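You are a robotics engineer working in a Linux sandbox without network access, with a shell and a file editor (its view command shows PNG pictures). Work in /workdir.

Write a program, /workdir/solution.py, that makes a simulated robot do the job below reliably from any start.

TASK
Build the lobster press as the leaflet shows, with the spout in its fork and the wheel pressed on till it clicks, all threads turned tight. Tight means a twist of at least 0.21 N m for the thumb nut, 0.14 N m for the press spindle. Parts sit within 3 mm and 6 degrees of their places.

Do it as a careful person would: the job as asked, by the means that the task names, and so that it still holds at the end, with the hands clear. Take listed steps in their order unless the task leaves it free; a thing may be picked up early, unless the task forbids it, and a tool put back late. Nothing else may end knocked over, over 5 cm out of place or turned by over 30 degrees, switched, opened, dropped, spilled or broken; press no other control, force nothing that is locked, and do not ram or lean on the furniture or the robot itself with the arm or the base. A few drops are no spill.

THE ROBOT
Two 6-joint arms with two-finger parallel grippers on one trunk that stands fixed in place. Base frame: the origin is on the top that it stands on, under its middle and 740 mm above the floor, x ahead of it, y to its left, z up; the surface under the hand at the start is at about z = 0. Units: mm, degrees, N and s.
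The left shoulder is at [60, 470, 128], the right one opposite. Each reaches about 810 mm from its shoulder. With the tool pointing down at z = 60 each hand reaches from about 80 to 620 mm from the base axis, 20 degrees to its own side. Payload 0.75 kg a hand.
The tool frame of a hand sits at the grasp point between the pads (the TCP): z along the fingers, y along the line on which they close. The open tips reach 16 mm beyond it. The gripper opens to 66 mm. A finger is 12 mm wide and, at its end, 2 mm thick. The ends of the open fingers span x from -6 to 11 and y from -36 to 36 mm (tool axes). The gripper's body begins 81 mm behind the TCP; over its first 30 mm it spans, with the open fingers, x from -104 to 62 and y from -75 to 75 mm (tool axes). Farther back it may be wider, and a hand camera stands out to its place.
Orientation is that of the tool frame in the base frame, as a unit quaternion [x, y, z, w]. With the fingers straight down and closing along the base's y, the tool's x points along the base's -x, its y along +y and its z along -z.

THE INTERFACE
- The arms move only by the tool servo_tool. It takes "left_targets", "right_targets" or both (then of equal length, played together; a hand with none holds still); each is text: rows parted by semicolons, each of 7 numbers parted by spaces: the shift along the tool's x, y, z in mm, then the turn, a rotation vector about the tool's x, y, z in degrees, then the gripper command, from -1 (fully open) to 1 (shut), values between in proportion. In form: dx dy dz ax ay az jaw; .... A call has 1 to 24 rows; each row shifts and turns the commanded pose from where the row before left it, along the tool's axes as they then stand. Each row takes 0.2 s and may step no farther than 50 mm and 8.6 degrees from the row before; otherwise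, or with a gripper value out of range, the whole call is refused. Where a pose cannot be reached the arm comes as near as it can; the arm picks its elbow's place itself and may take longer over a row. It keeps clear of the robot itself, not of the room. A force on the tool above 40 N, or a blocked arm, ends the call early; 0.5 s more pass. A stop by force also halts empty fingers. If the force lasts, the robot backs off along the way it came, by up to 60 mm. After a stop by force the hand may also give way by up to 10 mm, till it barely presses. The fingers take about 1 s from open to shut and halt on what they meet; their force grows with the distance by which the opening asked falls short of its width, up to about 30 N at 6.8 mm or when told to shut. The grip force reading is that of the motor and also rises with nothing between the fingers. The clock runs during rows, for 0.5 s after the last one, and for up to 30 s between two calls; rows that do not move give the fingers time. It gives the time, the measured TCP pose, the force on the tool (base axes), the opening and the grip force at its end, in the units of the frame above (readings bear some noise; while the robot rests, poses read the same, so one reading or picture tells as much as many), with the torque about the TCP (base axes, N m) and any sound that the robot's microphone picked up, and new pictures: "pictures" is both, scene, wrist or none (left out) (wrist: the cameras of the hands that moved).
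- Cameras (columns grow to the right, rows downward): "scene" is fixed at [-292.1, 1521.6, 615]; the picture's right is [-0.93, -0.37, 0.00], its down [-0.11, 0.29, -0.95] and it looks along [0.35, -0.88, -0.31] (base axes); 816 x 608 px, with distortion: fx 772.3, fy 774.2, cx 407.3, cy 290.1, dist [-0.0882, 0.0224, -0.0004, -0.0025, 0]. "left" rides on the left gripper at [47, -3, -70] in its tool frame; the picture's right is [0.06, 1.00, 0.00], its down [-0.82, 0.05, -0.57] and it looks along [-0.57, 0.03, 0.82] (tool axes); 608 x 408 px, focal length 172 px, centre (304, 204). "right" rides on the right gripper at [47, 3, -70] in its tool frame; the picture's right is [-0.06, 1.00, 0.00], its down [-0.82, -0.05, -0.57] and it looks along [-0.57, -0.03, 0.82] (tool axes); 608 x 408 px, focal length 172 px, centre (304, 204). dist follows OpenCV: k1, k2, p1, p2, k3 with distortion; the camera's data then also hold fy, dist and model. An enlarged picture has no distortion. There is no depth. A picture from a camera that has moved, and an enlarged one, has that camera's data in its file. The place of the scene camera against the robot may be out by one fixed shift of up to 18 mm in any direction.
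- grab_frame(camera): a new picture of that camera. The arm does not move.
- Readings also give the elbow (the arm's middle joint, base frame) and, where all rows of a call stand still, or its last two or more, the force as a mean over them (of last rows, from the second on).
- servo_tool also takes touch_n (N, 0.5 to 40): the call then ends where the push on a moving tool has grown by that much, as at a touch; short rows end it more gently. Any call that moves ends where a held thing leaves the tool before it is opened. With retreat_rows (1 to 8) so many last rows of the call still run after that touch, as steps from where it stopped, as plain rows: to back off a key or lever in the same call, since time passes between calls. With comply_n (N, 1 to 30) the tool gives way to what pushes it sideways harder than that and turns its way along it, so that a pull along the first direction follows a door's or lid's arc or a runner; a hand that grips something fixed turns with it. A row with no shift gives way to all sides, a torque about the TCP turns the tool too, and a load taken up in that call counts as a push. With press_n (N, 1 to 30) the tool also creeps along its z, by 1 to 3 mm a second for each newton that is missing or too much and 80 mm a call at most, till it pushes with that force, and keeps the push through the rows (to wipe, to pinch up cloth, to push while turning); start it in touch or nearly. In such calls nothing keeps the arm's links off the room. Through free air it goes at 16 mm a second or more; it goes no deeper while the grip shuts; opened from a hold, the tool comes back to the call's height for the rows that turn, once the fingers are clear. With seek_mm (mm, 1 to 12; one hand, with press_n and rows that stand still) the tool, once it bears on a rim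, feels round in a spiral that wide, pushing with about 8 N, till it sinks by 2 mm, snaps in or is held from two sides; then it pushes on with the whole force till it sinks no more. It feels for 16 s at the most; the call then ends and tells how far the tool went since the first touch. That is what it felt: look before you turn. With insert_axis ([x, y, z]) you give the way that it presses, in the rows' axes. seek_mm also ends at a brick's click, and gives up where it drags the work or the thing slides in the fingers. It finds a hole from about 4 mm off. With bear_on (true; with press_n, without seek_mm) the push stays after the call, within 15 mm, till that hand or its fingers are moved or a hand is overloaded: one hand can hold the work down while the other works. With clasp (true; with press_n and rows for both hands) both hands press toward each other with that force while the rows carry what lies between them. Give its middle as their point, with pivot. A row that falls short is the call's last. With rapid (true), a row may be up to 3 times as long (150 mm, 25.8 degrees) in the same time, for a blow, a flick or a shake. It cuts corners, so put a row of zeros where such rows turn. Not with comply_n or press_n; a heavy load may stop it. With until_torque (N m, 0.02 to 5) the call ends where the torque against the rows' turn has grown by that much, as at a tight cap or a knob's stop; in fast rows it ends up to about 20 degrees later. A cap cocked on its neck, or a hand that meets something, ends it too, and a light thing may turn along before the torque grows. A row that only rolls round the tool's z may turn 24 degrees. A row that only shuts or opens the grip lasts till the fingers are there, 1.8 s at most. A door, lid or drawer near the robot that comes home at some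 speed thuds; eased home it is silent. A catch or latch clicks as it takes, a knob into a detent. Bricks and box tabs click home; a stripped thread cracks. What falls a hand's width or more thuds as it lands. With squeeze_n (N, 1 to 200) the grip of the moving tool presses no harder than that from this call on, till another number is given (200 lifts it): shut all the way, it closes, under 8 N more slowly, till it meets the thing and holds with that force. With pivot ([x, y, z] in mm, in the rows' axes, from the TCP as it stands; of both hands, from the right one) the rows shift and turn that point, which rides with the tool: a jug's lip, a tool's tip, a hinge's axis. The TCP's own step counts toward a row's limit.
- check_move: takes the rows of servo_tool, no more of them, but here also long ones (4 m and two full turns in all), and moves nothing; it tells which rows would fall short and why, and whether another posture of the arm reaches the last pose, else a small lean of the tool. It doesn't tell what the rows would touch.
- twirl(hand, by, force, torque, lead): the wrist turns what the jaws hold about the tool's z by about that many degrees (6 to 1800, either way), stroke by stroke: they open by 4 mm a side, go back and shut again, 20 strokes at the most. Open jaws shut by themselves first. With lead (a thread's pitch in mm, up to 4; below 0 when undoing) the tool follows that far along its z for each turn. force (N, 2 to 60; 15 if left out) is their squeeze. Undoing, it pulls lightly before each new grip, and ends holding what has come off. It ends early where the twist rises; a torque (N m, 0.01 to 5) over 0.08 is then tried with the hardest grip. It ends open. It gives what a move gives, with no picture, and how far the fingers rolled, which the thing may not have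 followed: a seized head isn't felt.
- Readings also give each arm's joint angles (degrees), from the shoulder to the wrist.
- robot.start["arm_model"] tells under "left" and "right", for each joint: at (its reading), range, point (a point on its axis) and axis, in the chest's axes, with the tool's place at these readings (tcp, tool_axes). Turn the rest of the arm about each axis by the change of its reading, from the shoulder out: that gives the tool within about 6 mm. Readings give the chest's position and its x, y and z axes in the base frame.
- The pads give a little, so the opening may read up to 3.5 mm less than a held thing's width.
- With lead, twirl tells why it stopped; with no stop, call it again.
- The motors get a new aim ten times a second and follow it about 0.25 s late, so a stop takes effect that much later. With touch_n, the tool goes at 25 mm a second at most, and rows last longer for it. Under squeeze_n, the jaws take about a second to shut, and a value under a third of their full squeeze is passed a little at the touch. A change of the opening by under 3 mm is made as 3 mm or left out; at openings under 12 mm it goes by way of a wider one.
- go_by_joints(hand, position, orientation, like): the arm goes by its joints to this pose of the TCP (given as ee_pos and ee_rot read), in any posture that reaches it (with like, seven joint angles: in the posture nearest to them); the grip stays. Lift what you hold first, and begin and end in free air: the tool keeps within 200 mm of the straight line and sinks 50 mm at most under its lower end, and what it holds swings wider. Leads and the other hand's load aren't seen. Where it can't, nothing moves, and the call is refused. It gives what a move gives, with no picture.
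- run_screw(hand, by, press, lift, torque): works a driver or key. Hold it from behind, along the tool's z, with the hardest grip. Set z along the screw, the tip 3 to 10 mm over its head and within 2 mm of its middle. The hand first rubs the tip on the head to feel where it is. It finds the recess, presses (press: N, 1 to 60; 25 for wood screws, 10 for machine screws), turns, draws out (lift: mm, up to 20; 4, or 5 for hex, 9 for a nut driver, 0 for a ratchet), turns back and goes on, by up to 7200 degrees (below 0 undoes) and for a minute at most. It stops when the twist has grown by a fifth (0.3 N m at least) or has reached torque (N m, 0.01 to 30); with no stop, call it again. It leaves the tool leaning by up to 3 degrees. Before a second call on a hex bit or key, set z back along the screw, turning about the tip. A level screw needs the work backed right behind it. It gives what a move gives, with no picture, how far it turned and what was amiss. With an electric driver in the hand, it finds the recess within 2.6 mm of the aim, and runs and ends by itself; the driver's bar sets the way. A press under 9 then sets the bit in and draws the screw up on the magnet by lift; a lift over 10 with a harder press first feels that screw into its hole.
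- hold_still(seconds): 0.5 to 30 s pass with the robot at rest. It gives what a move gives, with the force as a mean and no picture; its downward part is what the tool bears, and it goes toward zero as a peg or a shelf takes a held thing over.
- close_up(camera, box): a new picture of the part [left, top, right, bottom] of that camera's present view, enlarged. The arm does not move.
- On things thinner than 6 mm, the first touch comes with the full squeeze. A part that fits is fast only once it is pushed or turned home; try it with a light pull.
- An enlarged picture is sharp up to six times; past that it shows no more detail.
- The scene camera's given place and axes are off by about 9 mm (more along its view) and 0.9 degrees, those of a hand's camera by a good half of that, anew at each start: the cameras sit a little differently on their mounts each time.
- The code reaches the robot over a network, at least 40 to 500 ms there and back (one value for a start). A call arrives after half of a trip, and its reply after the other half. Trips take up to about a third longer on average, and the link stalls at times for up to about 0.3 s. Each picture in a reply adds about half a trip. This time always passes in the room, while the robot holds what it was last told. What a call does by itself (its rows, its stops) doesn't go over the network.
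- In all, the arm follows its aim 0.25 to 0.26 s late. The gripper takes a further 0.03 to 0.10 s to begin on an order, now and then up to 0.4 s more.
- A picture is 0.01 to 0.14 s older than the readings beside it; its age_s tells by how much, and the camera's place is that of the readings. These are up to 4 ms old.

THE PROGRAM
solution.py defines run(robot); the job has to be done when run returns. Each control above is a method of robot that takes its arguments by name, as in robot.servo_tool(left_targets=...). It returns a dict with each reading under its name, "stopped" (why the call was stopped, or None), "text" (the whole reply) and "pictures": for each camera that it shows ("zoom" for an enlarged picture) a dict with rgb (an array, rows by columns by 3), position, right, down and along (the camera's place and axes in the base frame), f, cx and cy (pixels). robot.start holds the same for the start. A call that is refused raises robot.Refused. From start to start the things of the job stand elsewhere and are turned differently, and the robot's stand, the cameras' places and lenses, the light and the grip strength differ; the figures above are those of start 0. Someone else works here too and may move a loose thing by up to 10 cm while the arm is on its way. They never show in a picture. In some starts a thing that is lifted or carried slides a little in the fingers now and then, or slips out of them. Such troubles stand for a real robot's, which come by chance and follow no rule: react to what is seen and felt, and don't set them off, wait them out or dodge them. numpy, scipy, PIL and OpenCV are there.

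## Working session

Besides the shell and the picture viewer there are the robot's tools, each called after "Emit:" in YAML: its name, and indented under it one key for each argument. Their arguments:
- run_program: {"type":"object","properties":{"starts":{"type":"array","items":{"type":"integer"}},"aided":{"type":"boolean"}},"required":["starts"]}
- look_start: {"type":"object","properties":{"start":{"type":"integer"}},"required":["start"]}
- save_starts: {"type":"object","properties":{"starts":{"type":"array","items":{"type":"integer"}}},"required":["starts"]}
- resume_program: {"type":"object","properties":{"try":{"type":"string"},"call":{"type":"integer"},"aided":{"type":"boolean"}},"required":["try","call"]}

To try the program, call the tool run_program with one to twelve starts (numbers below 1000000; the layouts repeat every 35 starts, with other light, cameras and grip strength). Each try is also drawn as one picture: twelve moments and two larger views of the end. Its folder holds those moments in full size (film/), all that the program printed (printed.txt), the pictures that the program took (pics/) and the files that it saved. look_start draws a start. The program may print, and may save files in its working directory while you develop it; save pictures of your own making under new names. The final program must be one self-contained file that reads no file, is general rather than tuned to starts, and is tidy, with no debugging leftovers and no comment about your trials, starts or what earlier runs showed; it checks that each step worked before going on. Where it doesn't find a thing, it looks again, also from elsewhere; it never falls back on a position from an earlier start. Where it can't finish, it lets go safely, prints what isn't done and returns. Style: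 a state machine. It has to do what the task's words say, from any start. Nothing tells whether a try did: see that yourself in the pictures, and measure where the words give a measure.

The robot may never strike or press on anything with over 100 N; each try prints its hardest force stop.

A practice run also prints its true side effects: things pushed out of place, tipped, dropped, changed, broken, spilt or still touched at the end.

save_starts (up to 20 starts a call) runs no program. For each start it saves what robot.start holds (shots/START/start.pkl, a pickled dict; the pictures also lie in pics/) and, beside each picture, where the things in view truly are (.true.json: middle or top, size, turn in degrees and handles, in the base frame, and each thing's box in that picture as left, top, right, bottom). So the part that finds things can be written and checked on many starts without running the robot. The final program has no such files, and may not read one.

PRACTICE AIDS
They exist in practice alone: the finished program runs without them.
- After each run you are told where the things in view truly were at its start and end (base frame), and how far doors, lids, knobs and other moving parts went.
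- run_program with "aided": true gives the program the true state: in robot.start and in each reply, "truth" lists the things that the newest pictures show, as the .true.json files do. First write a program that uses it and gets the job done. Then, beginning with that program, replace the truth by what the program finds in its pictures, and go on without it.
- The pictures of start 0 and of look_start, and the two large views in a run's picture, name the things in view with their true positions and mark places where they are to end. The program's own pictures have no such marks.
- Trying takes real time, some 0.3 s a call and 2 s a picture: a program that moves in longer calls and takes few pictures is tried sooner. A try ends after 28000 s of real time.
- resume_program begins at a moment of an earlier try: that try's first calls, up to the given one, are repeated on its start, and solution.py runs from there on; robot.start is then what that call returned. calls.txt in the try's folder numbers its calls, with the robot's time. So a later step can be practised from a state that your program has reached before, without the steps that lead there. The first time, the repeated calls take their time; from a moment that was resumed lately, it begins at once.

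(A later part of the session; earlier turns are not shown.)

Emit:
run_program:
  starts: [0]

```text
start 0: the program ran to its end; ended at 3 s after 8 calls; force stops 0; side effects: none; picture: runs/003_start0/film.png
truly, at the start (base frame, mm): press base middle [272.0, 55.0, 92.0], turned 161.0 degrees; juice pot middle [267.0, 390.0, 36.0], turned -80.0 degrees; shell basket middle [279.0, 267.0, 46.0], turned -91.0 degrees; plunger middle [440.0, 385.0, 25.0], turned -91.0 degrees; column middle [453.0, -125.0, 72.0], turned -90.0 degrees; column middle [453.0, -200.0, 72.0], turned -90.0 degrees; yoke middle [368.0, -200.0, 25.0], turned -90.0 degrees; thumb nut middle [293.0, -305.0, 18.0], turned -49.0 degrees; thumb nut middle [277.0, -197.0, 18.0], turned 88.0 degrees; press spindle middle [418.0, -318.0, 19.0], turned -100.0 degrees; hand wheel middle [402.0, 261.0, 19.0], turned -174.0 degrees; peg drainer middle [363.0, -200.0, 17.0], turned -90.0 degrees; pot tray middle [351.0, 327.0, 8.0], turned -91.0 degrees; lobster press leaflet middle [615.0, -12.0, 133.0], turned -89.0 degrees
truly, at the end (base frame, mm): press base middle [272.0, 55.0, 92.0], turned 161.0 degrees; juice pot middle [267.0, 390.0, 36.0], turned -80.0 degrees; shell basket middle [279.0, 267.0, 46.0], turned -91.0 degrees; plunger middle [440.0, 385.0, 25.0], turned -91.0 degrees; column middle [453.0, -125.0, 72.0], turned -90.0 degrees; column middle [453.0, -200.0, 72.0], turned -90.0 degrees; yoke middle [368.0, -200.0, 25.0], turned -90.0 degrees; thumb nut middle [293.0, -305.0, 18.0], turned -49.0 degrees; thumb nut middle [277.0, -197.0, 18.0], turned 88.0 degrees; press spindle middle [418.0, -318.0, 19.0], turned -100.0 degrees; hand wheel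 middle [402.0, 261.0, 19.0], turned -174.0 degrees; peg drainer middle [363.0, -200.0, 17.0], turned -90.0 degrees; pot tray middle [351.0, 327.0, 8.0], turned -91.0 degrees; lobster press leaflet middle [615.0, -12.0, 133.0], turned -89.0 degrees
```

```bash
cd /workdir; ls -R runs/003_start0; cat runs/003_start0/calls.txt
```

```text
runs/003_start0:
calls.txt
film
film.png
pics
printed.txt
solution.py

runs/003_start0/film:
00_0s.png
01_0s.png
02_0s.png
03_0s.png
04_0s.png
05_0s.png
06_3s.png
07_3s.png
08_3s.png
09_3s.png
10_3s.png
11_3s.png

runs/003_start0/pics:
000_left.json
000_left.png
000_right.json
000_right.png
000_scene.json
000_scene.png
001_zoom.json
001_zoom.png
002_zoom.json
002_zoom.png
003_zoom.json
003_zoom.png
004_zoom.json
004_zoom.png
005_zoom.json
005_zoom.png
006_zoom.json
006_zoom.png
007_zoom.json
007_zoom.png
008_zoom.json
008_zoom.png
1 0.2 s close_up
2 0.6 s close_up
3 0.9 s close_up
4 1.3 s close_up
5 1.7 s close_up
6 2.1 s close_up
7 2.4 s close_up
8 2.8 s close_up
```

View /workdir/runs/003_start0/film.png

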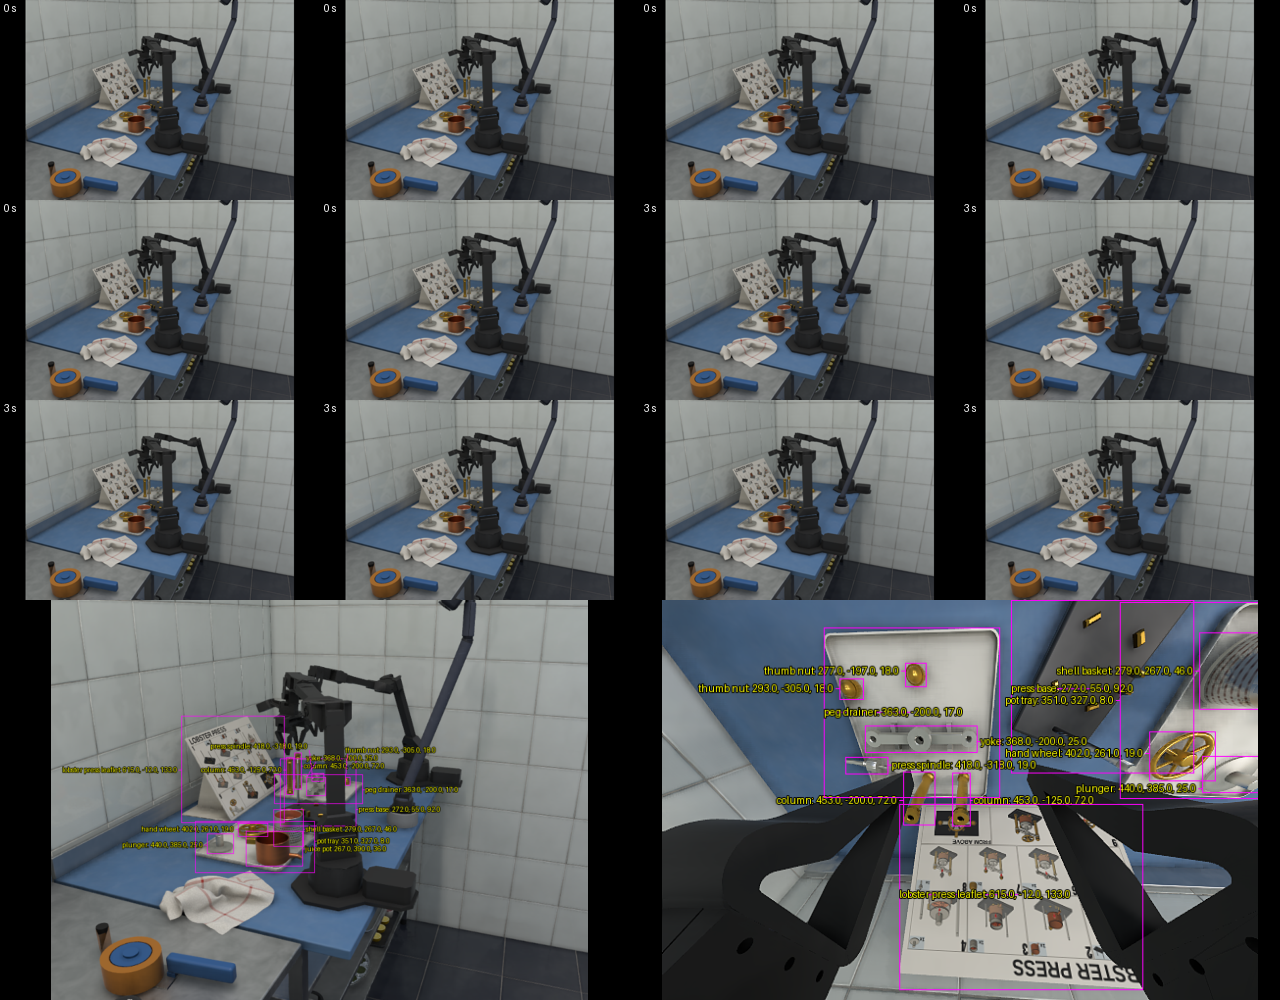

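```bash
cd /workdir; python3 -c "
from PIL import Image
for i in range(1,9):
    im=Image.open(f'runs/003_start0/pics/00{i}_zoom.png'); print(im.size)
Image.open('runs/003_start0/pics/001_zoom.png').rotate(180).save('v/a.png')
Image.open('runs/003_start0/pics/002_zoom.png').rotate(180).save('v/b.png')
"; cat runs/003_start0/pics/001_zoom.json
```

```text
(608, 408)
(608, 408)
(816, 606)
(608, 408)
(608, 408)
(608, 408)
(816, 606)
(816, 606)
{"position": [288.2, -107.2, 326.6], "right": [0.0547, 0.9985, -0.0125], "down": [0.8223, -0.038, 0.5678], "along": [0.5663, -0.0414, -0.8231], "f": 350.6, "cx": 174.5, "cy": 8.2, "age_s": 0.043}
```

View /workdir/v/a.png

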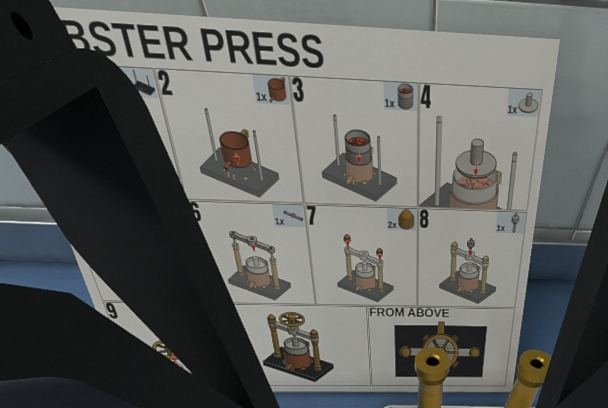

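View /workdir/runs/003_start0/pics/003_zoom.png

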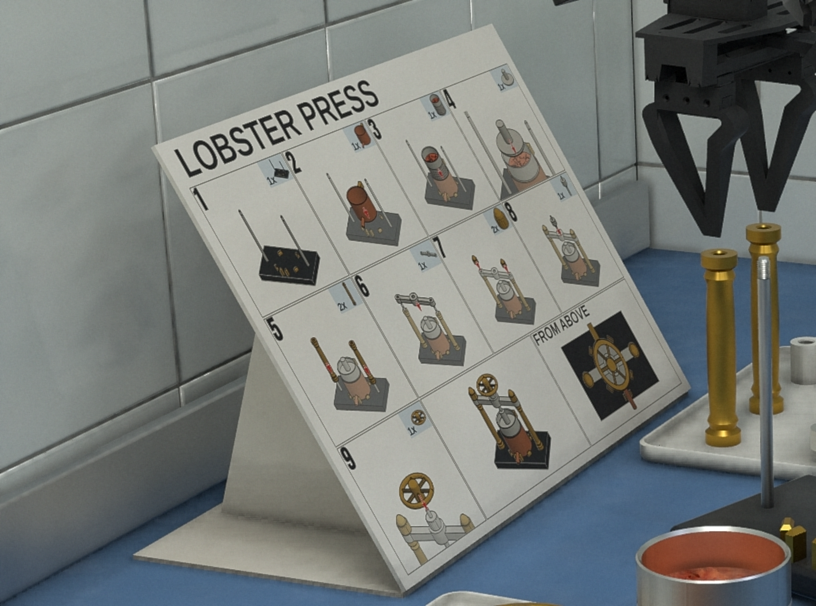

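View /workdir/runs/003_start0/pics/004_zoom.png

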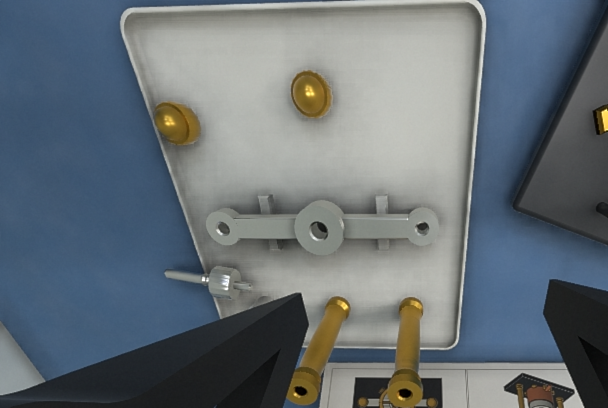

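View /workdir/runs/003_start0/pics/005_zoom.png

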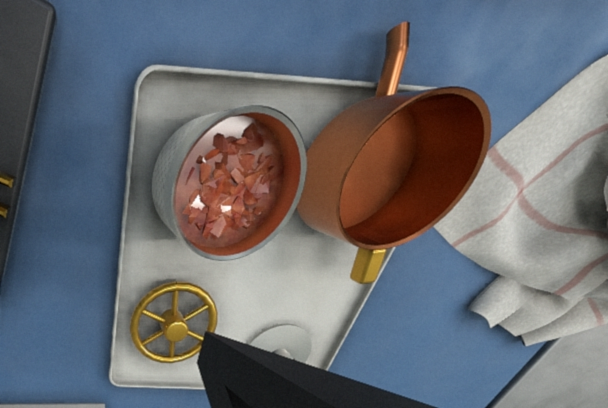

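View /workdir/runs/003_start0/pics/006_zoom.png

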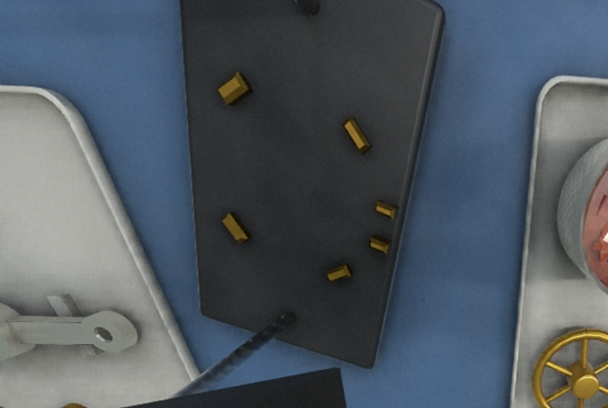

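View /workdir/runs/003_start0/pics/007_zoom.png

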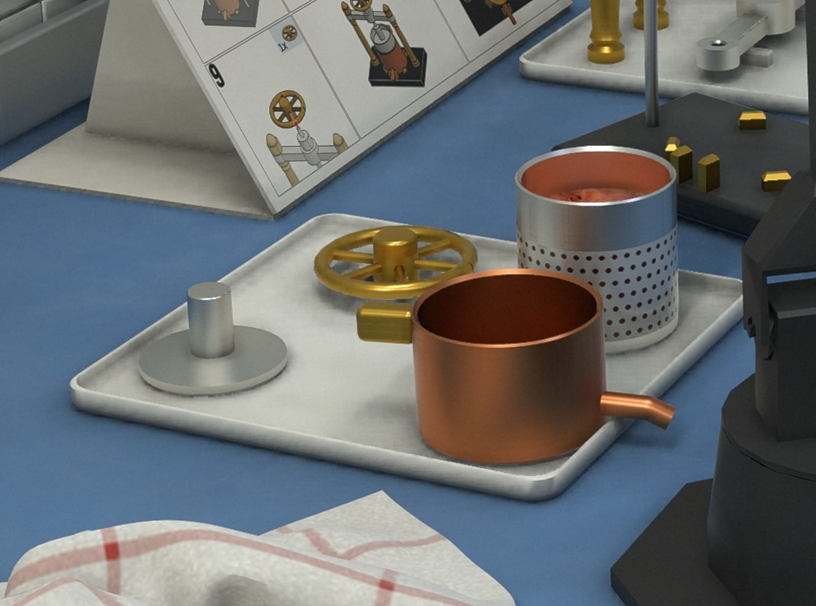

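View /workdir/runs/003_start0/pics/008_zoom.png

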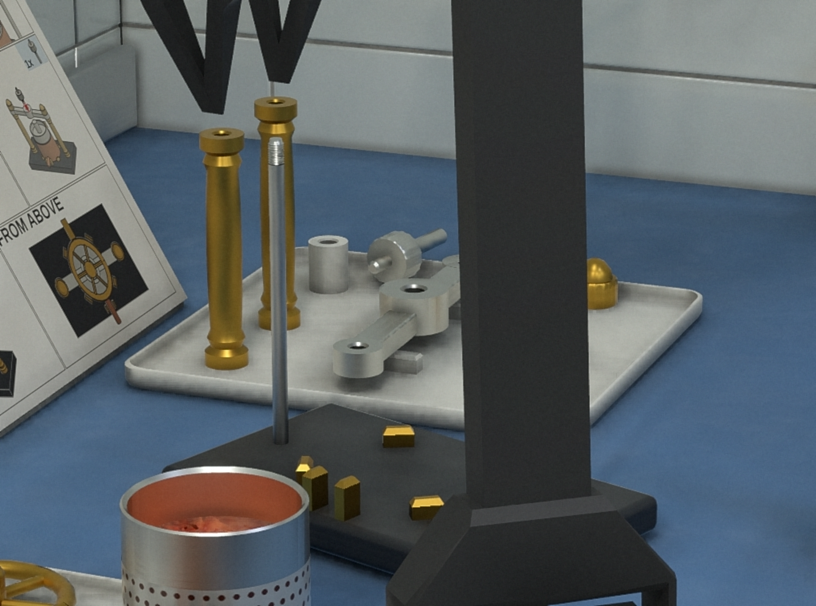

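```bash
cd /workdir; cat > /tmp/m.py <<'E'
import pickle, numpy as np, cv2
def mont(ids, cam, name, sc=0.66, cols=4):
    ims=[]
    for i in ids:
        s=pickle.load(open(f'shots/{i}/start.pkl','rb'))
        im=cv2.resize(s['pictures'][cam]['rgb'][:,:,::-1],None,fx=sc,fy=sc,interpolation=cv2.INTER_AREA).copy()
        cv2.putText(im,str(i),(5,20),0,0.7,(0,255,255),2); ims.append(im)
    rows=[np.hstack(ims[k:k+cols]) for k in range(0,len(ims),cols)]
    cv2.imwrite(name,np.vstack(rows))
mont(range(1,13),'scene','v/a.png',0.45)
mont(range(1,13),'right','v/b.png',0.62)
for i in range(0,35,3):
    s=pickle.load(open(f'shots/{i}/start.pkl','rb'))
    p=s['pictures']
    print(i,p['scene']['position'],p['scene']['f'],p['left']['f'],p['right']['f'],s['left_ee_pos'],s['right_ee_pos'],s['chest position'],s['arm_model']['left']['point'][1], [k for k in p['left']])
E
python3 /tmp/m.py
```

```text
0 [-292.1 1521.6  615. ] 772.3 171.9 171.9 [305.8, 177.2, 261.0] [334.8, -110.1, 256.6] [-0.1, -0.2, 127.9] [60.0, 470.0, 0.0] ['position', 'right', 'down', 'along', 'f', 'cx', 'cy', 'age_s', 'rgb']
3 [124.6 352.6 977.6] 639.1 171.9 171.9 [326.8, 132.1, 221.2] [322.2, -142.5, 221.1] [0.0, -0.2, 128.1] [60.0, 470.0, 0.0] ['position', 'right', 'down', 'along', 'f', 'cx', 'cy', 'age_s', 'rgb']
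6 [ -83.9  106.8 1403.7] 772.3 171.9 171.9 [297.9, 191.3, 282.2] [331.6, -118.2, 219.2] [-0.1, -0.1, 128.0] [60.0, 470.0, 0.0] ['position', 'right', 'down', 'along', 'f', 'cx', 'cy', 'age_s', 'rgb']
9 [-56.6   2.7 649.9] 425.5 171.9 171.9 [327.9, 129.4, 220.7] [338.5, -98.1, 219.8] [-0.2, -0.2, 128.1] [60.0, 470.0, 0.0] ['position', 'right', 'down', 'along', 'f', 'cx', 'cy', 'age_s', 'rgb']
12 [-974.8 2403.7  828.1] 772.3 171.9 171.9 [326.3, 134.0, 252.3] [318.3, -152.8, 221.2] [-0.0, 0.1, 128.0] [60.0, 470.0, 0.0] ['position', 'right', 'down', 'along', 'f', 'cx', 'cy', 'age_s', 'rgb']
15 [-235.8  777.1  996.3] 772.3 171.9 171.9 [352.4, 223.5, 221.0] [344.3, -78.1, 220.2] [-0.0, -0.0, 128.0] [60.0, 470.0, 0.0] ['position', 'right', 'down', 'along', 'f', 'cx', 'cy', 'age_s', 'rgb']
18 [ -29.7  164.8 1041.9] 727.9 171.9 171.9 [304.0, 179.5, 285.0] [334.4, -114.7, 258.5] [-0.1, 0.1, 128.0] [60.0, 470.0, 0.0] ['position', 'right', 'down', 'along', 'f', 'cx', 'cy', 'age_s', 'rgb']
21 [-23.  184.7 969.1] 703.3 171.9 171.9 [307.1, 175.7, 272.9] [263.2, -119.7, 280.7] [-0.1, -0.2, 128.0] [60.0, 470.0, 0.0] ['position', 'right', 'down', 'along', 'f', 'cx', 'cy', 'age_s', 'rgb']
24 [ 96.2 279.  992.4] 643.0 171.9 171.9 [320.8, 146.1, 221.1] [273.8, -92.0, 278.0] [-0.0, 0.2, 128.2] [60.0, 470.0, 0.0] ['position', 'right', 'down', 'along', 'f', 'cx', 'cy', 'age_s', 'rgb']
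27 [  99.1   17.5 1022.3] 702.5 171.9 171.9 [365.8, 200.6, 220.3] [324.6, -137.1, 219.9] [0.1, 0.2, 127.8] [60.0, 470.0, 0.0] ['position', 'right', 'down', 'along', 'f', 'cx', 'cy', 'age_s', 'rgb']
30 [-102.7   23.5 1039.6] 770.0 171.9 171.9 [336.5, 102.8, 219.9] [318.2, -152.1, 221.0] [-0.1, -0.1, 127.9] [60.0, 470.0, 0.0] ['position', 'right', 'down', 'along', 'f', 'cx', 'cy', 'age_s', 'rgb']
33 [ 45.  548.6 936.5] 684.8 171.9 171.9 [301.3, 185.7, 291.7] [332.0, -119.7, 220.7] [0.1, 0.0, 128.0] [60.0, 470.0, 0.0] ['position', 'right', 'down', 'along', 'f', 'cx', 'cy', 'age_s', 'rgb']
```

View /workdir/v/a.png

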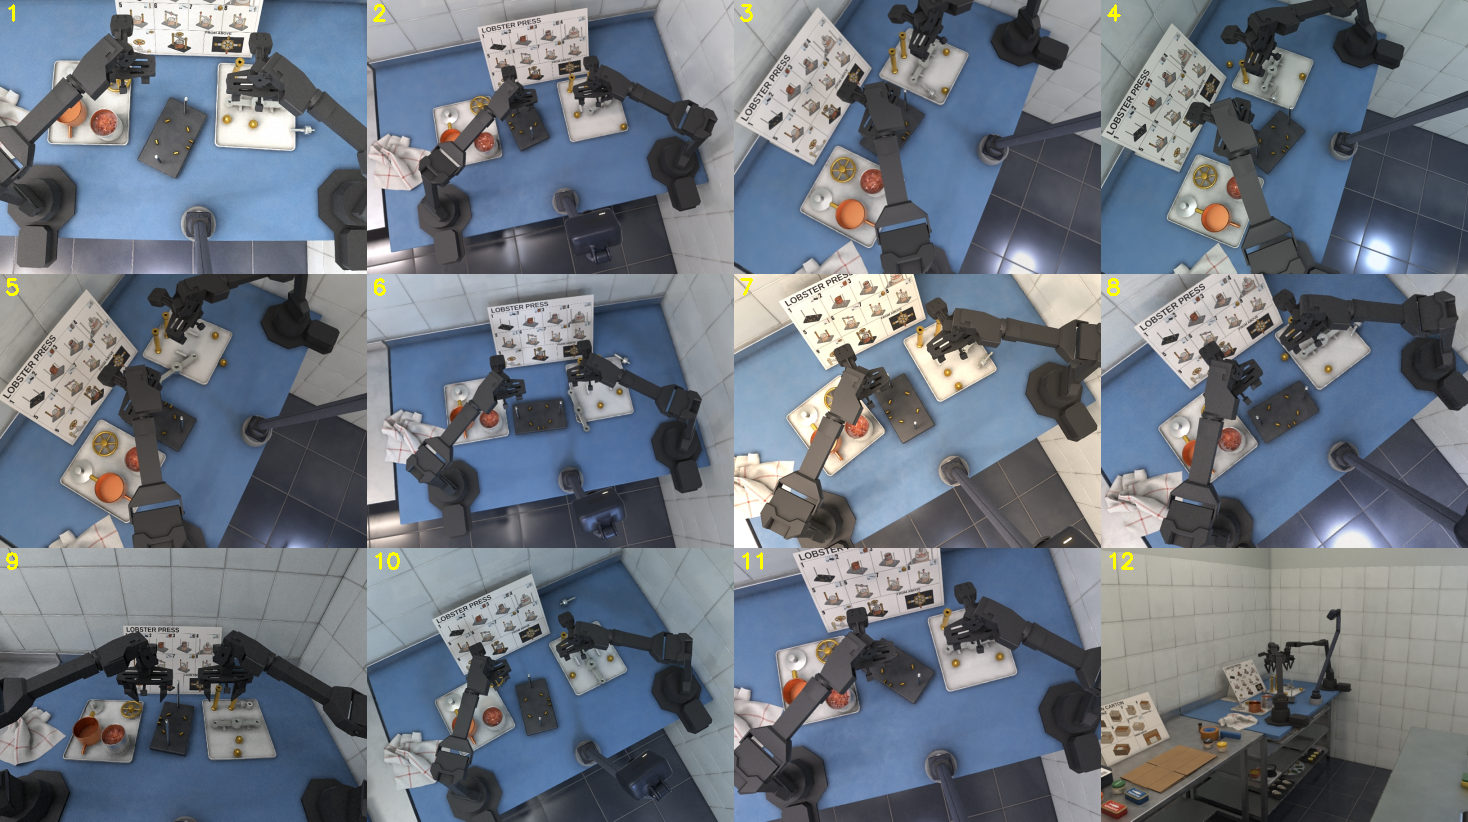

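View /workdir/v/b.png

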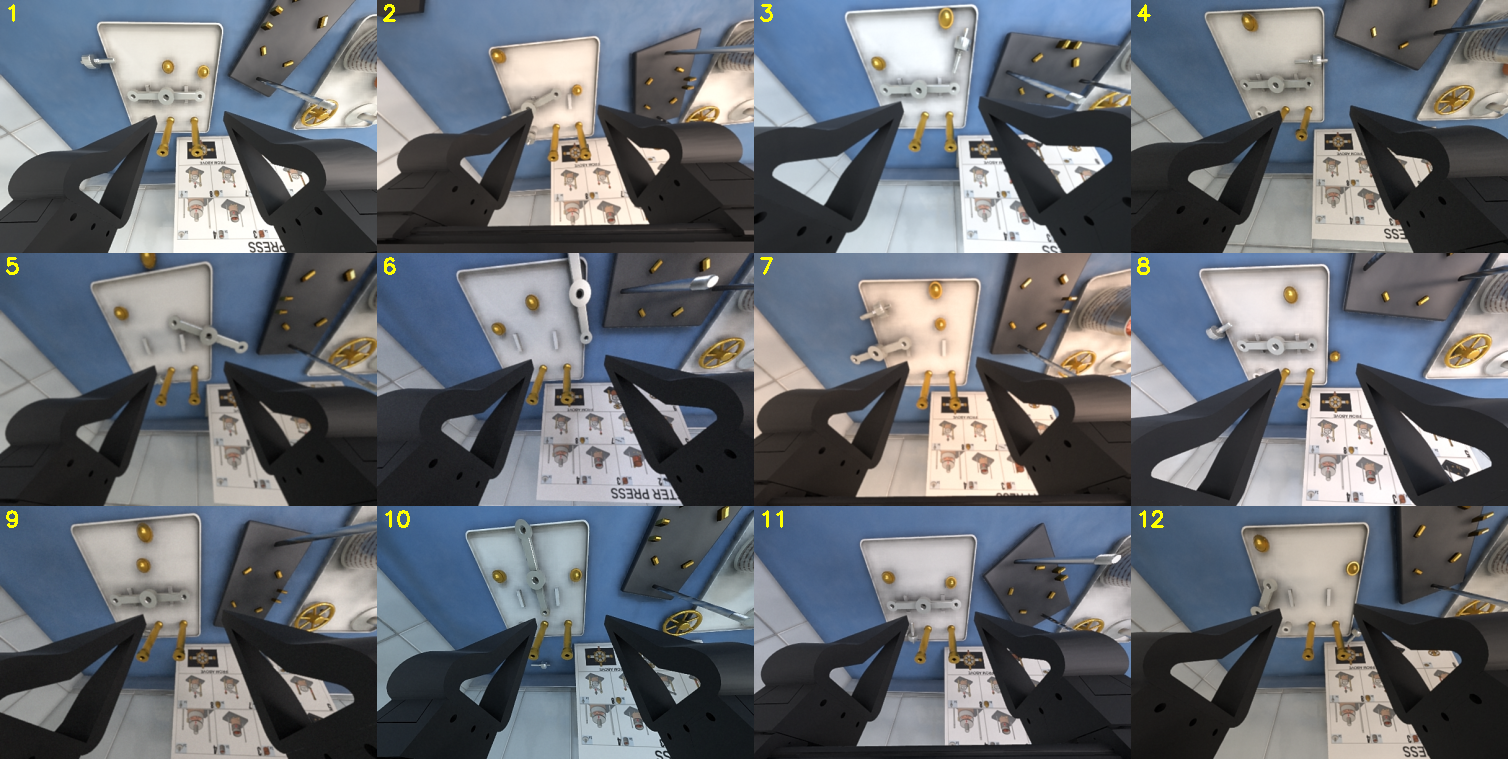

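```bash
cd /workdir; cat > solution.py <<'E'
import numpy as np, time, os
from scipy.spatial.transform import Rotation as Rot
np.set_printoptions(precision=2, suppress=True, linewidth=200)
def run(robot):
    print(os.getcwd(), os.cpu_count(), [m for m in dir(robot) if not m.startswith('_')])
    def show(tag, r):
        print(tag, r['time'], r['left_ee_pos'], np.degrees((Rot.from_quat(r['left_ee_rot'])*Rot.from_quat([0,1,0,0]).inv()).as_rotvec()), r['left_contact_force'], r['left_wrist_torque'], r['left_joint angles'], r['left_gripper_width'], r['left_grip_force'], r['stopped'], round(time.time()-t0,1))
    t0=time.time()
    show('start', robot.start)
    for i in range(3):
        r=robot.servo_tool(left_targets="0 0 0 0 0 0 -1"); show('zero', r)
    print(r['text'])
    for i in range(6):
        r=robot.servo_tool(left_targets="0 1 0 0 0 0 -1"); show('y+1', r)
    for i in range(6):
        r=robot.servo_tool(left_targets="0 -1 0 0 0 0 -1"); show('y-1', r)
    for i in range(6):
        r=robot.servo_tool(left_targets="0 0 -2 0 0 0 -1"); show('up2', r)
    for i in range(6):
        r=robot.servo_tool(left_targets="0 0 2 0 0 0 -1"); show('dn2', r)
    r=robot.servo_tool(left_targets="0 40 0 0 0 0 -1"); show('y+40', r)
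    r=robot.hold_still(seconds=2); show('hold', r)
    r=robot.servo_tool(left_targets="0 -40 0 0 0 0 -1"); show('y-40', r)
    r=robot.hold_still(seconds=2); show('hold', r)
    r=robot.servo_tool(left_targets="40 0 0 0 0 0 -1"); show('x+40', r)
    r=robot.hold_still(seconds=2); show('hold', r)
    r=robot.servo_tool(left_targets="-40 0 0 0 0 0 -1"); show('x-40', r)
    r=robot.hold_still(seconds=2); show('hold', r)
    r=robot.servo_tool(left_targets="0 0 -40 0 0 0 -1"); show('up40', r)
    r=robot.hold_still(seconds=2); show('hold', r)
    r=robot.servo_tool(left_targets="0 0 40 0 0 0 -1"); show('dn40', r)
    r=robot.hold_still(seconds=2); show('hold', r)
    r=robot.servo_tool(left_targets="0 0 0 0 0 20 -1"); show('roll20', r)
    r=robot.servo_tool(left_targets="0 0 0 0 0 -20 -1"); show('roll-20', r)
    r=robot.servo_tool(left_targets="0 0 0 0 0 0 1"); show('shut', r)
    r=robot.servo_tool(left_targets="0 0 0 0 0 0 0"); show('half', r)
    r=robot.servo_tool(left_targets="0 0 0 0 0 0 0.5"); show('0.5', r)
    r=robot.servo_tool(left_targets="0 0 0 0 0 0 -0.5"); show('-0.5', r)
    r=robot.servo_tool(left_targets="0 0 0 0 0 0 -1"); show('open', r)
    r=robot.check_move(left_targets="-300 0 0 0 0 0 -1; -100 0 0 0 0 0 -1"); print(r)
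    r=robot.hold_still(seconds=20); show('hold', r)
    r=robot.grab_frame(camera='left'); print({k:v for k,v in r.items() if k!='pictures'}); print(time.time()-t0)
    r=robot.close_up(camera='left',box=[200,100,400,300]); print({k:v for k,v in r.items() if k!='pictures'}); print(time.time()-t0)
    r=robot.go_by_joints(hand='left',position=[300,200,260],orientation=[0,1,0,0]); show('gbj', r); print(r['text'])
    r=robot.twirl(hand='left',by=360,force=10,torque=0.2,lead=1.5); show('twirl',r); print(r['text'])
E
```

```text
(no output)
```

Emit:
run_program:
  starts: [0,1]

```text
start 0: the program ran to its end; ended at 86 s after 52 calls; force stops 0; side effects: none; picture: runs/004_start0/film.png
truly, at the start (base frame, mm): press base middle [272.0, 55.0, 92.0], turned 161.0 degrees; juice pot middle [267.0, 390.0, 36.0], turned -80.0 degrees; shell basket middle [279.0, 267.0, 46.0], turned -91.0 degrees; plunger middle [440.0, 385.0, 25.0], turned -91.0 degrees; column middle [453.0, -125.0, 72.0], turned -90.0 degrees; column middle [453.0, -200.0, 72.0], turned -90.0 degrees; yoke middle [368.0, -200.0, 25.0], turned -90.0 degrees; thumb nut middle [293.0, -305.0, 18.0], turned -49.0 degrees; thumb nut middle [277.0, -197.0, 18.0], turned 88.0 degrees; press spindle middle [418.0, -318.0, 19.0], turned -100.0 degrees; hand wheel middle [402.0, 261.0, 19.0], turned -174.0 degrees; peg drainer middle [363.0, -200.0, 17.0], turned -90.0 degrees; pot tray middle [351.0, 327.0, 8.0], turned -91.0 degrees; lobster press leaflet middle [615.0, -12.0, 133.0], turned -89.0 degrees
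truly, at the end (base frame, mm): press base middle [272.0, 55.0, 92.0], turned 161.0 degrees; juice pot middle [267.0, 390.0, 36.0], turned -80.0 degrees; shell basket middle [279.0, 267.0, 46.0], turned -91.0 degrees; plunger middle [440.0, 385.0, 25.0], turned -91.0 degrees; column middle [453.0, -125.0, 72.0], turned -90.0 degrees; column middle [453.0, -200.0, 72.0], turned -90.0 degrees; yoke middle [368.0, -200.0, 25.0], turned -90.0 degrees; thumb nut middle [293.0, -305.0, 18.0], turned -49.0 degrees; thumb nut middle [277.0, -197.0, 18.0], turned 88.0 degrees; press spindle middle [418.0, -318.0, 19.0], turned -100.0 degrees; hand wheel middle [402.0, 261.0, 19.0], turned -174.0 degrees; peg drainer middle [363.0, -200.0, 17.0], turned -90.0 degrees; pot tray middle [351.0, 327.0, 8.0], turned -91.0 degrees; lobster press leaflet middle [615.0, -12.0, 133.0], turned -89.0 degrees
ees; no clear posture reaches the last pose from here)', 'left hand would fall short': 'row 1, 2 (row 1: joint 5 at its end (1 is at the shoulder); short by 138.0 mm and 0.0 degrees; no clear posture reaches the last pose from here)', 'pictures': {}}
hold 77.4 [305.7, 176.6, 260.9] [ 0.92  0.92 -0.34] [1.3, -2.2, 1.0] [0.05, 0.03, -0.01] [50.0, 5.8, 0.0, 76.5, 0.2, 98.9, 49.7] 66.0 0.1 None 111.8
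{'stopped': None, 'text': 'taken', 'taken': ''}
115.09760284423828
{'stopped': None, 'text': '2.04 times; it has an f, cx and cy of its own', '2.04 times; it has an f, cx and cy of its own': ''}
116.76615524291992
gbj 79.2 [301.1, 197.0, 251.6] [1.03 1.03 0.  ] [2.7, -3.0, 2.6] [0.07, 0.02, 0.03] [48.5, 2.1, 0.0, 83.1, 0.2, 96.3, 48.5] 66.0 0.1 None 118.6
time: 79.2
left_ee_pos: [301.1, 197.0, 251.6]
left_ee_rot: [0.0, 1.0, 0.009, -0.009]
left_contact_force: [2.7, -3.0, 2.6]
left_wrist_torque: [0.07, 0.02, 0.03]
left_gripper_width: 66.0
left_grip_force: 0.1
left_joint angles: [48.5, 2.1, 0.0, 83.1, 0.2, 96.3, 48.5]
left_elbow: [107.0, 416.8, 426.0]
right_ee_pos: [334.3, -109.8, 256.3]
right_ee_rot: [-0.003, 1.0, -0.007, -0.004]
right_contact_force: [-0.2, -0.9, 0.6]
right_wrist_torque: [0.05, 0.02, -0.02]
right_gripper_width: 66.0
right_grip_force: 0.0
right_joint angles: [52.7, 21.2, 0.0, 55.3, 0.0, 104.4, 52.3]
right_elbow: [159.0, -338.9, 385.9]
chest position: [-0.1, -0.2, 127.9]
chest axes: [[1.0, 0.0, 0.0], [0.0, 1.0, 0.0], [0.0, 0.0, 1.0]]
twirl 85.4 [300.8, 198.3, 251.3] [0.92 1.03 0.11] [2.3, -2.8, 1.8] [0.04, 0.05, -0.01] [48.3, 1.8, 0.0, 83.4, 0.2, 96.2, 48.4] 0.0 0.0 the jaws are shut, and hold nothing 129.2
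time: 85.4
left_ee_pos: [300.8, 198.3, 251.3]
left_ee_rot: [-0.001, 1.0, 0.008, -0.009]
left_contact_force: [2.3, -2.8, 1.8]
left_mean force: [2.46, -2.83, 1.27]
left_wrist_torque: [0.04, 0.05, -0.01]
left_gripper_width: 0.0
left_grip_force: 0.0
left_joint angles: [48.3, 1.8, 0.0, 83.4, 0.2, 96.2, 48.4]
left_elbow: [106.0, 419.0, 426.0]
right_ee_pos: [334.4, -109.7, 256.8]
right_ee_rot: [-0.003, 1.0, -0.006, -0.004]
right_contact_force: [-0.8, -1.3, -1.5]
right_mean force: [-1.43, -1.37, -1.5]
right_wrist_torque: [0.04, -0.06, 0.0]
right_gripper_width: 66.0
right_grip_force: 0.1
right_joint angles: [52.7, 21.3, 0.0, 55.2, 0.0, 104.5, 52.3]
right_elbow: [159.9, -339.1, 386.0]
chest position: [-0.1, -0.2, 127.9]
chest axes: [[1.0, 0.0, 0.0], [0.0, 1.0, 0.0], [0.0, 0.0, 1.0]]
fingers rolled: 0.0
strokes: 0
stopped: the jaws are shut, and hold nothing

start 1: the program ran to its end; ended at 85 s after 52 calls; force stops 0; side effects: none; picture: runs/004_start1/film.png
truly, at the start (base frame, mm): press base middle [254.0, 79.0, 92.0], turned -26.0 degrees; juice pot middle [325.0, 395.0, 35.0], turned -90.0 degrees; shell basket middle [283.0, 276.0, 46.0], turned -18.0 degrees; plunger middle [451.0, 400.0, 25.0], turned -90.0 degrees; column middle [452.0, -110.0, 72.0], turned -93.0 degrees; column middle [448.0, -184.0, 72.0], turned -93.0 degrees; yoke middle [363.0, -181.0, 25.0], turned -93.0 degrees; thumb nut middle [299.0, -169.0, 18.0], turned -168.0 degrees; thumb nut middle [312.0, -87.0, 18.0], turned 153.0 degrees; press spindle middle [282.0, -322.0, 17.0], turned -90.0 degrees; hand wheel middle [437.0, 257.0, 19.0], turned 14.0 degrees; peg drainer middle [358.0, -180.0, 17.0], turned -93.0 degrees; pot tray middle [363.0, 340.0,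 8.0], turned -90.0 degrees; lobster press leaflet middle [619.0, 37.0, 133.0], turned -91.0 degrees
truly, at the end (base frame, mm): press base middle [254.0, 79.0, 92.0], turned -26.0 degrees; juice pot middle [325.0, 395.0, 35.0], turned -90.0 degrees; shell basket middle [283.0, 276.0, 46.0], turned -18.0 degrees; plunger middle [451.0, 400.0, 25.0], turned -90.0 degrees; column middle [452.0, -110.0, 72.0], turned -93.0 degrees; column middle [448.0, -184.0, 72.0], turned -93.0 degrees; yoke middle [363.0, -181.0, 25.0], turned -93.0 degrees; thumb nut middle [299.0, -169.0, 18.0], turned -168.0 degrees; thumb nut middle [312.0, -87.0, 18.0], turned 153.0 degrees; press spindle middle [282.0, -322.0, 17.0], turned -90.0 degrees; hand wheel middle [437.0, 257.0, 19.0], turned 14.0 degrees; peg drainer middle [358.0, -180.0, 17.0], turned -93.0 degrees; pot tray middle [363.0, 340.0, 8.0], turned -90.0 degrees; lobster press leaflet middle [619.0, 37.0, 133.0], turned -91.0 degrees
ees; no clear posture reaches the last pose from here)', 'left hand would fall short': 'row 1, 2 (row 1: joint 3 at its end (1 is at the shoulder); short by 162.0 mm and 0.0 degrees; no clear posture reaches the last pose from here)', 'pictures': {}}
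hold 76.9 [370.4, 195.5, 220.2] [ 0.57  0.69 -0.46] [0.3, -0.9, 0.3] [0.02, 0.02, 0.04] [41.5, 11.5, 0.0, 76.6, 0.0, 92.9, 41.0] 66.0 0.0 None 111.1
{'stopped': None, 'text': 'taken', 'taken': ''}
113.33040308952332
{'stopped': None, 'text': '2.04 times; it has an f, cx and cy of its own', '2.04 times; it has an f, cx and cy of its own': ''}
114.77382135391235
gbj 78.8 [303.4, 197.5, 251.0] [ 0.8   0.8  -0.23] [2.0, -4.2, 1.9] [-0.08, -0.05, 0.0] [48.2, 2.1, 0.0, 83.1, 0.0, 96.0, 48.0] 66.0 0.0 None 117.3
time: 78.8
left_ee_pos: [303.4, 197.5, 251.0]
left_ee_rot: [0.002, 1.0, 0.007, -0.007]
left_contact_force: [2.0, -4.2, 1.9]
left_wrist_torque: [-0.08, -0.05, 0.0]
left_gripper_width: 66.0
left_grip_force: 0.0
left_joint angles: [48.2, 2.1, 0.0, 83.1, 0.0, 96.0, 48.0]
left_elbow: [107.0, 417.1, 425.9]
right_ee_pos: [329.2, -124.9, 220.8]
right_ee_rot: [-0.002, 1.0, -0.006, -0.007]
right_contact_force: [0.8, 0.4, -0.1]
right_wrist_torque: [0.01, -0.02, 0.02]
right_gripper_width: 66.0
right_grip_force: 0.0
right_joint angles: [51.9, 16.5, 0.0, 69.4, 0.2, 95.2, 51.7]
right_elbow: [148.1, -357.9, 398.9]
chest position: [-0.2, 0.1, 128.1]
chest axes: [[1.0, 0.0, 0.0], [0.0, 1.0, 0.0], [0.0, 0.0, 1.0]]
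twirl 84.9 [301.6, 198.8, 250.7] [ 1.15  0.92 -0.11] [1.7, -2.7, 0.1] [-0.04, 0.01, 0.02] [48.3, 1.8, 0.0, 83.5, 0.0, 96.1, 48.1] 0.2 0.2 the jaws are shut, and hold nothing 127.1
time: 84.9
left_ee_pos: [301.6, 198.8, 250.7]
left_ee_rot: [0.001, 1.0, 0.01, -0.008]
left_contact_force: [1.7, -2.7, 0.1]
left_mean force: [1.98, -2.43, 1.11]
left_wrist_torque: [-0.04, 0.01, 0.02]
left_gripper_width: 0.2
left_grip_force: 0.2
left_joint angles: [48.3, 1.8, 0.0, 83.5, 0.0, 96.1, 48.1]
left_elbow: [106.0, 417.9, 425.9]
right_ee_pos: [329.2, -124.9, 220.8]
right_ee_rot: [-0.002, 1.0, -0.006, -0.007]
right_contact_force: [0.0, 0.5, -0.5]
right_mean force: [0.14, -0.01, -0.12]
right_wrist_torque: [0.0, 0.0, -0.02]
right_gripper_width: 66.0
right_grip_force: 0.0
right_joint angles: [51.9, 16.5, 0.0, 69.4, 0.2, 95.2, 51.7]
right_elbow: [148.1, -357.9, 398.9]
chest position: [-0.2, 0.1, 128.1]
chest axes: [[1.0, 0.0, 0.0], [0.0, 1.0, 0.0], [0.0, 0.0, 1.0]]
fingers rolled: 0.0
strokes: 0
stopped: the jaws are shut, and hold nothing
```

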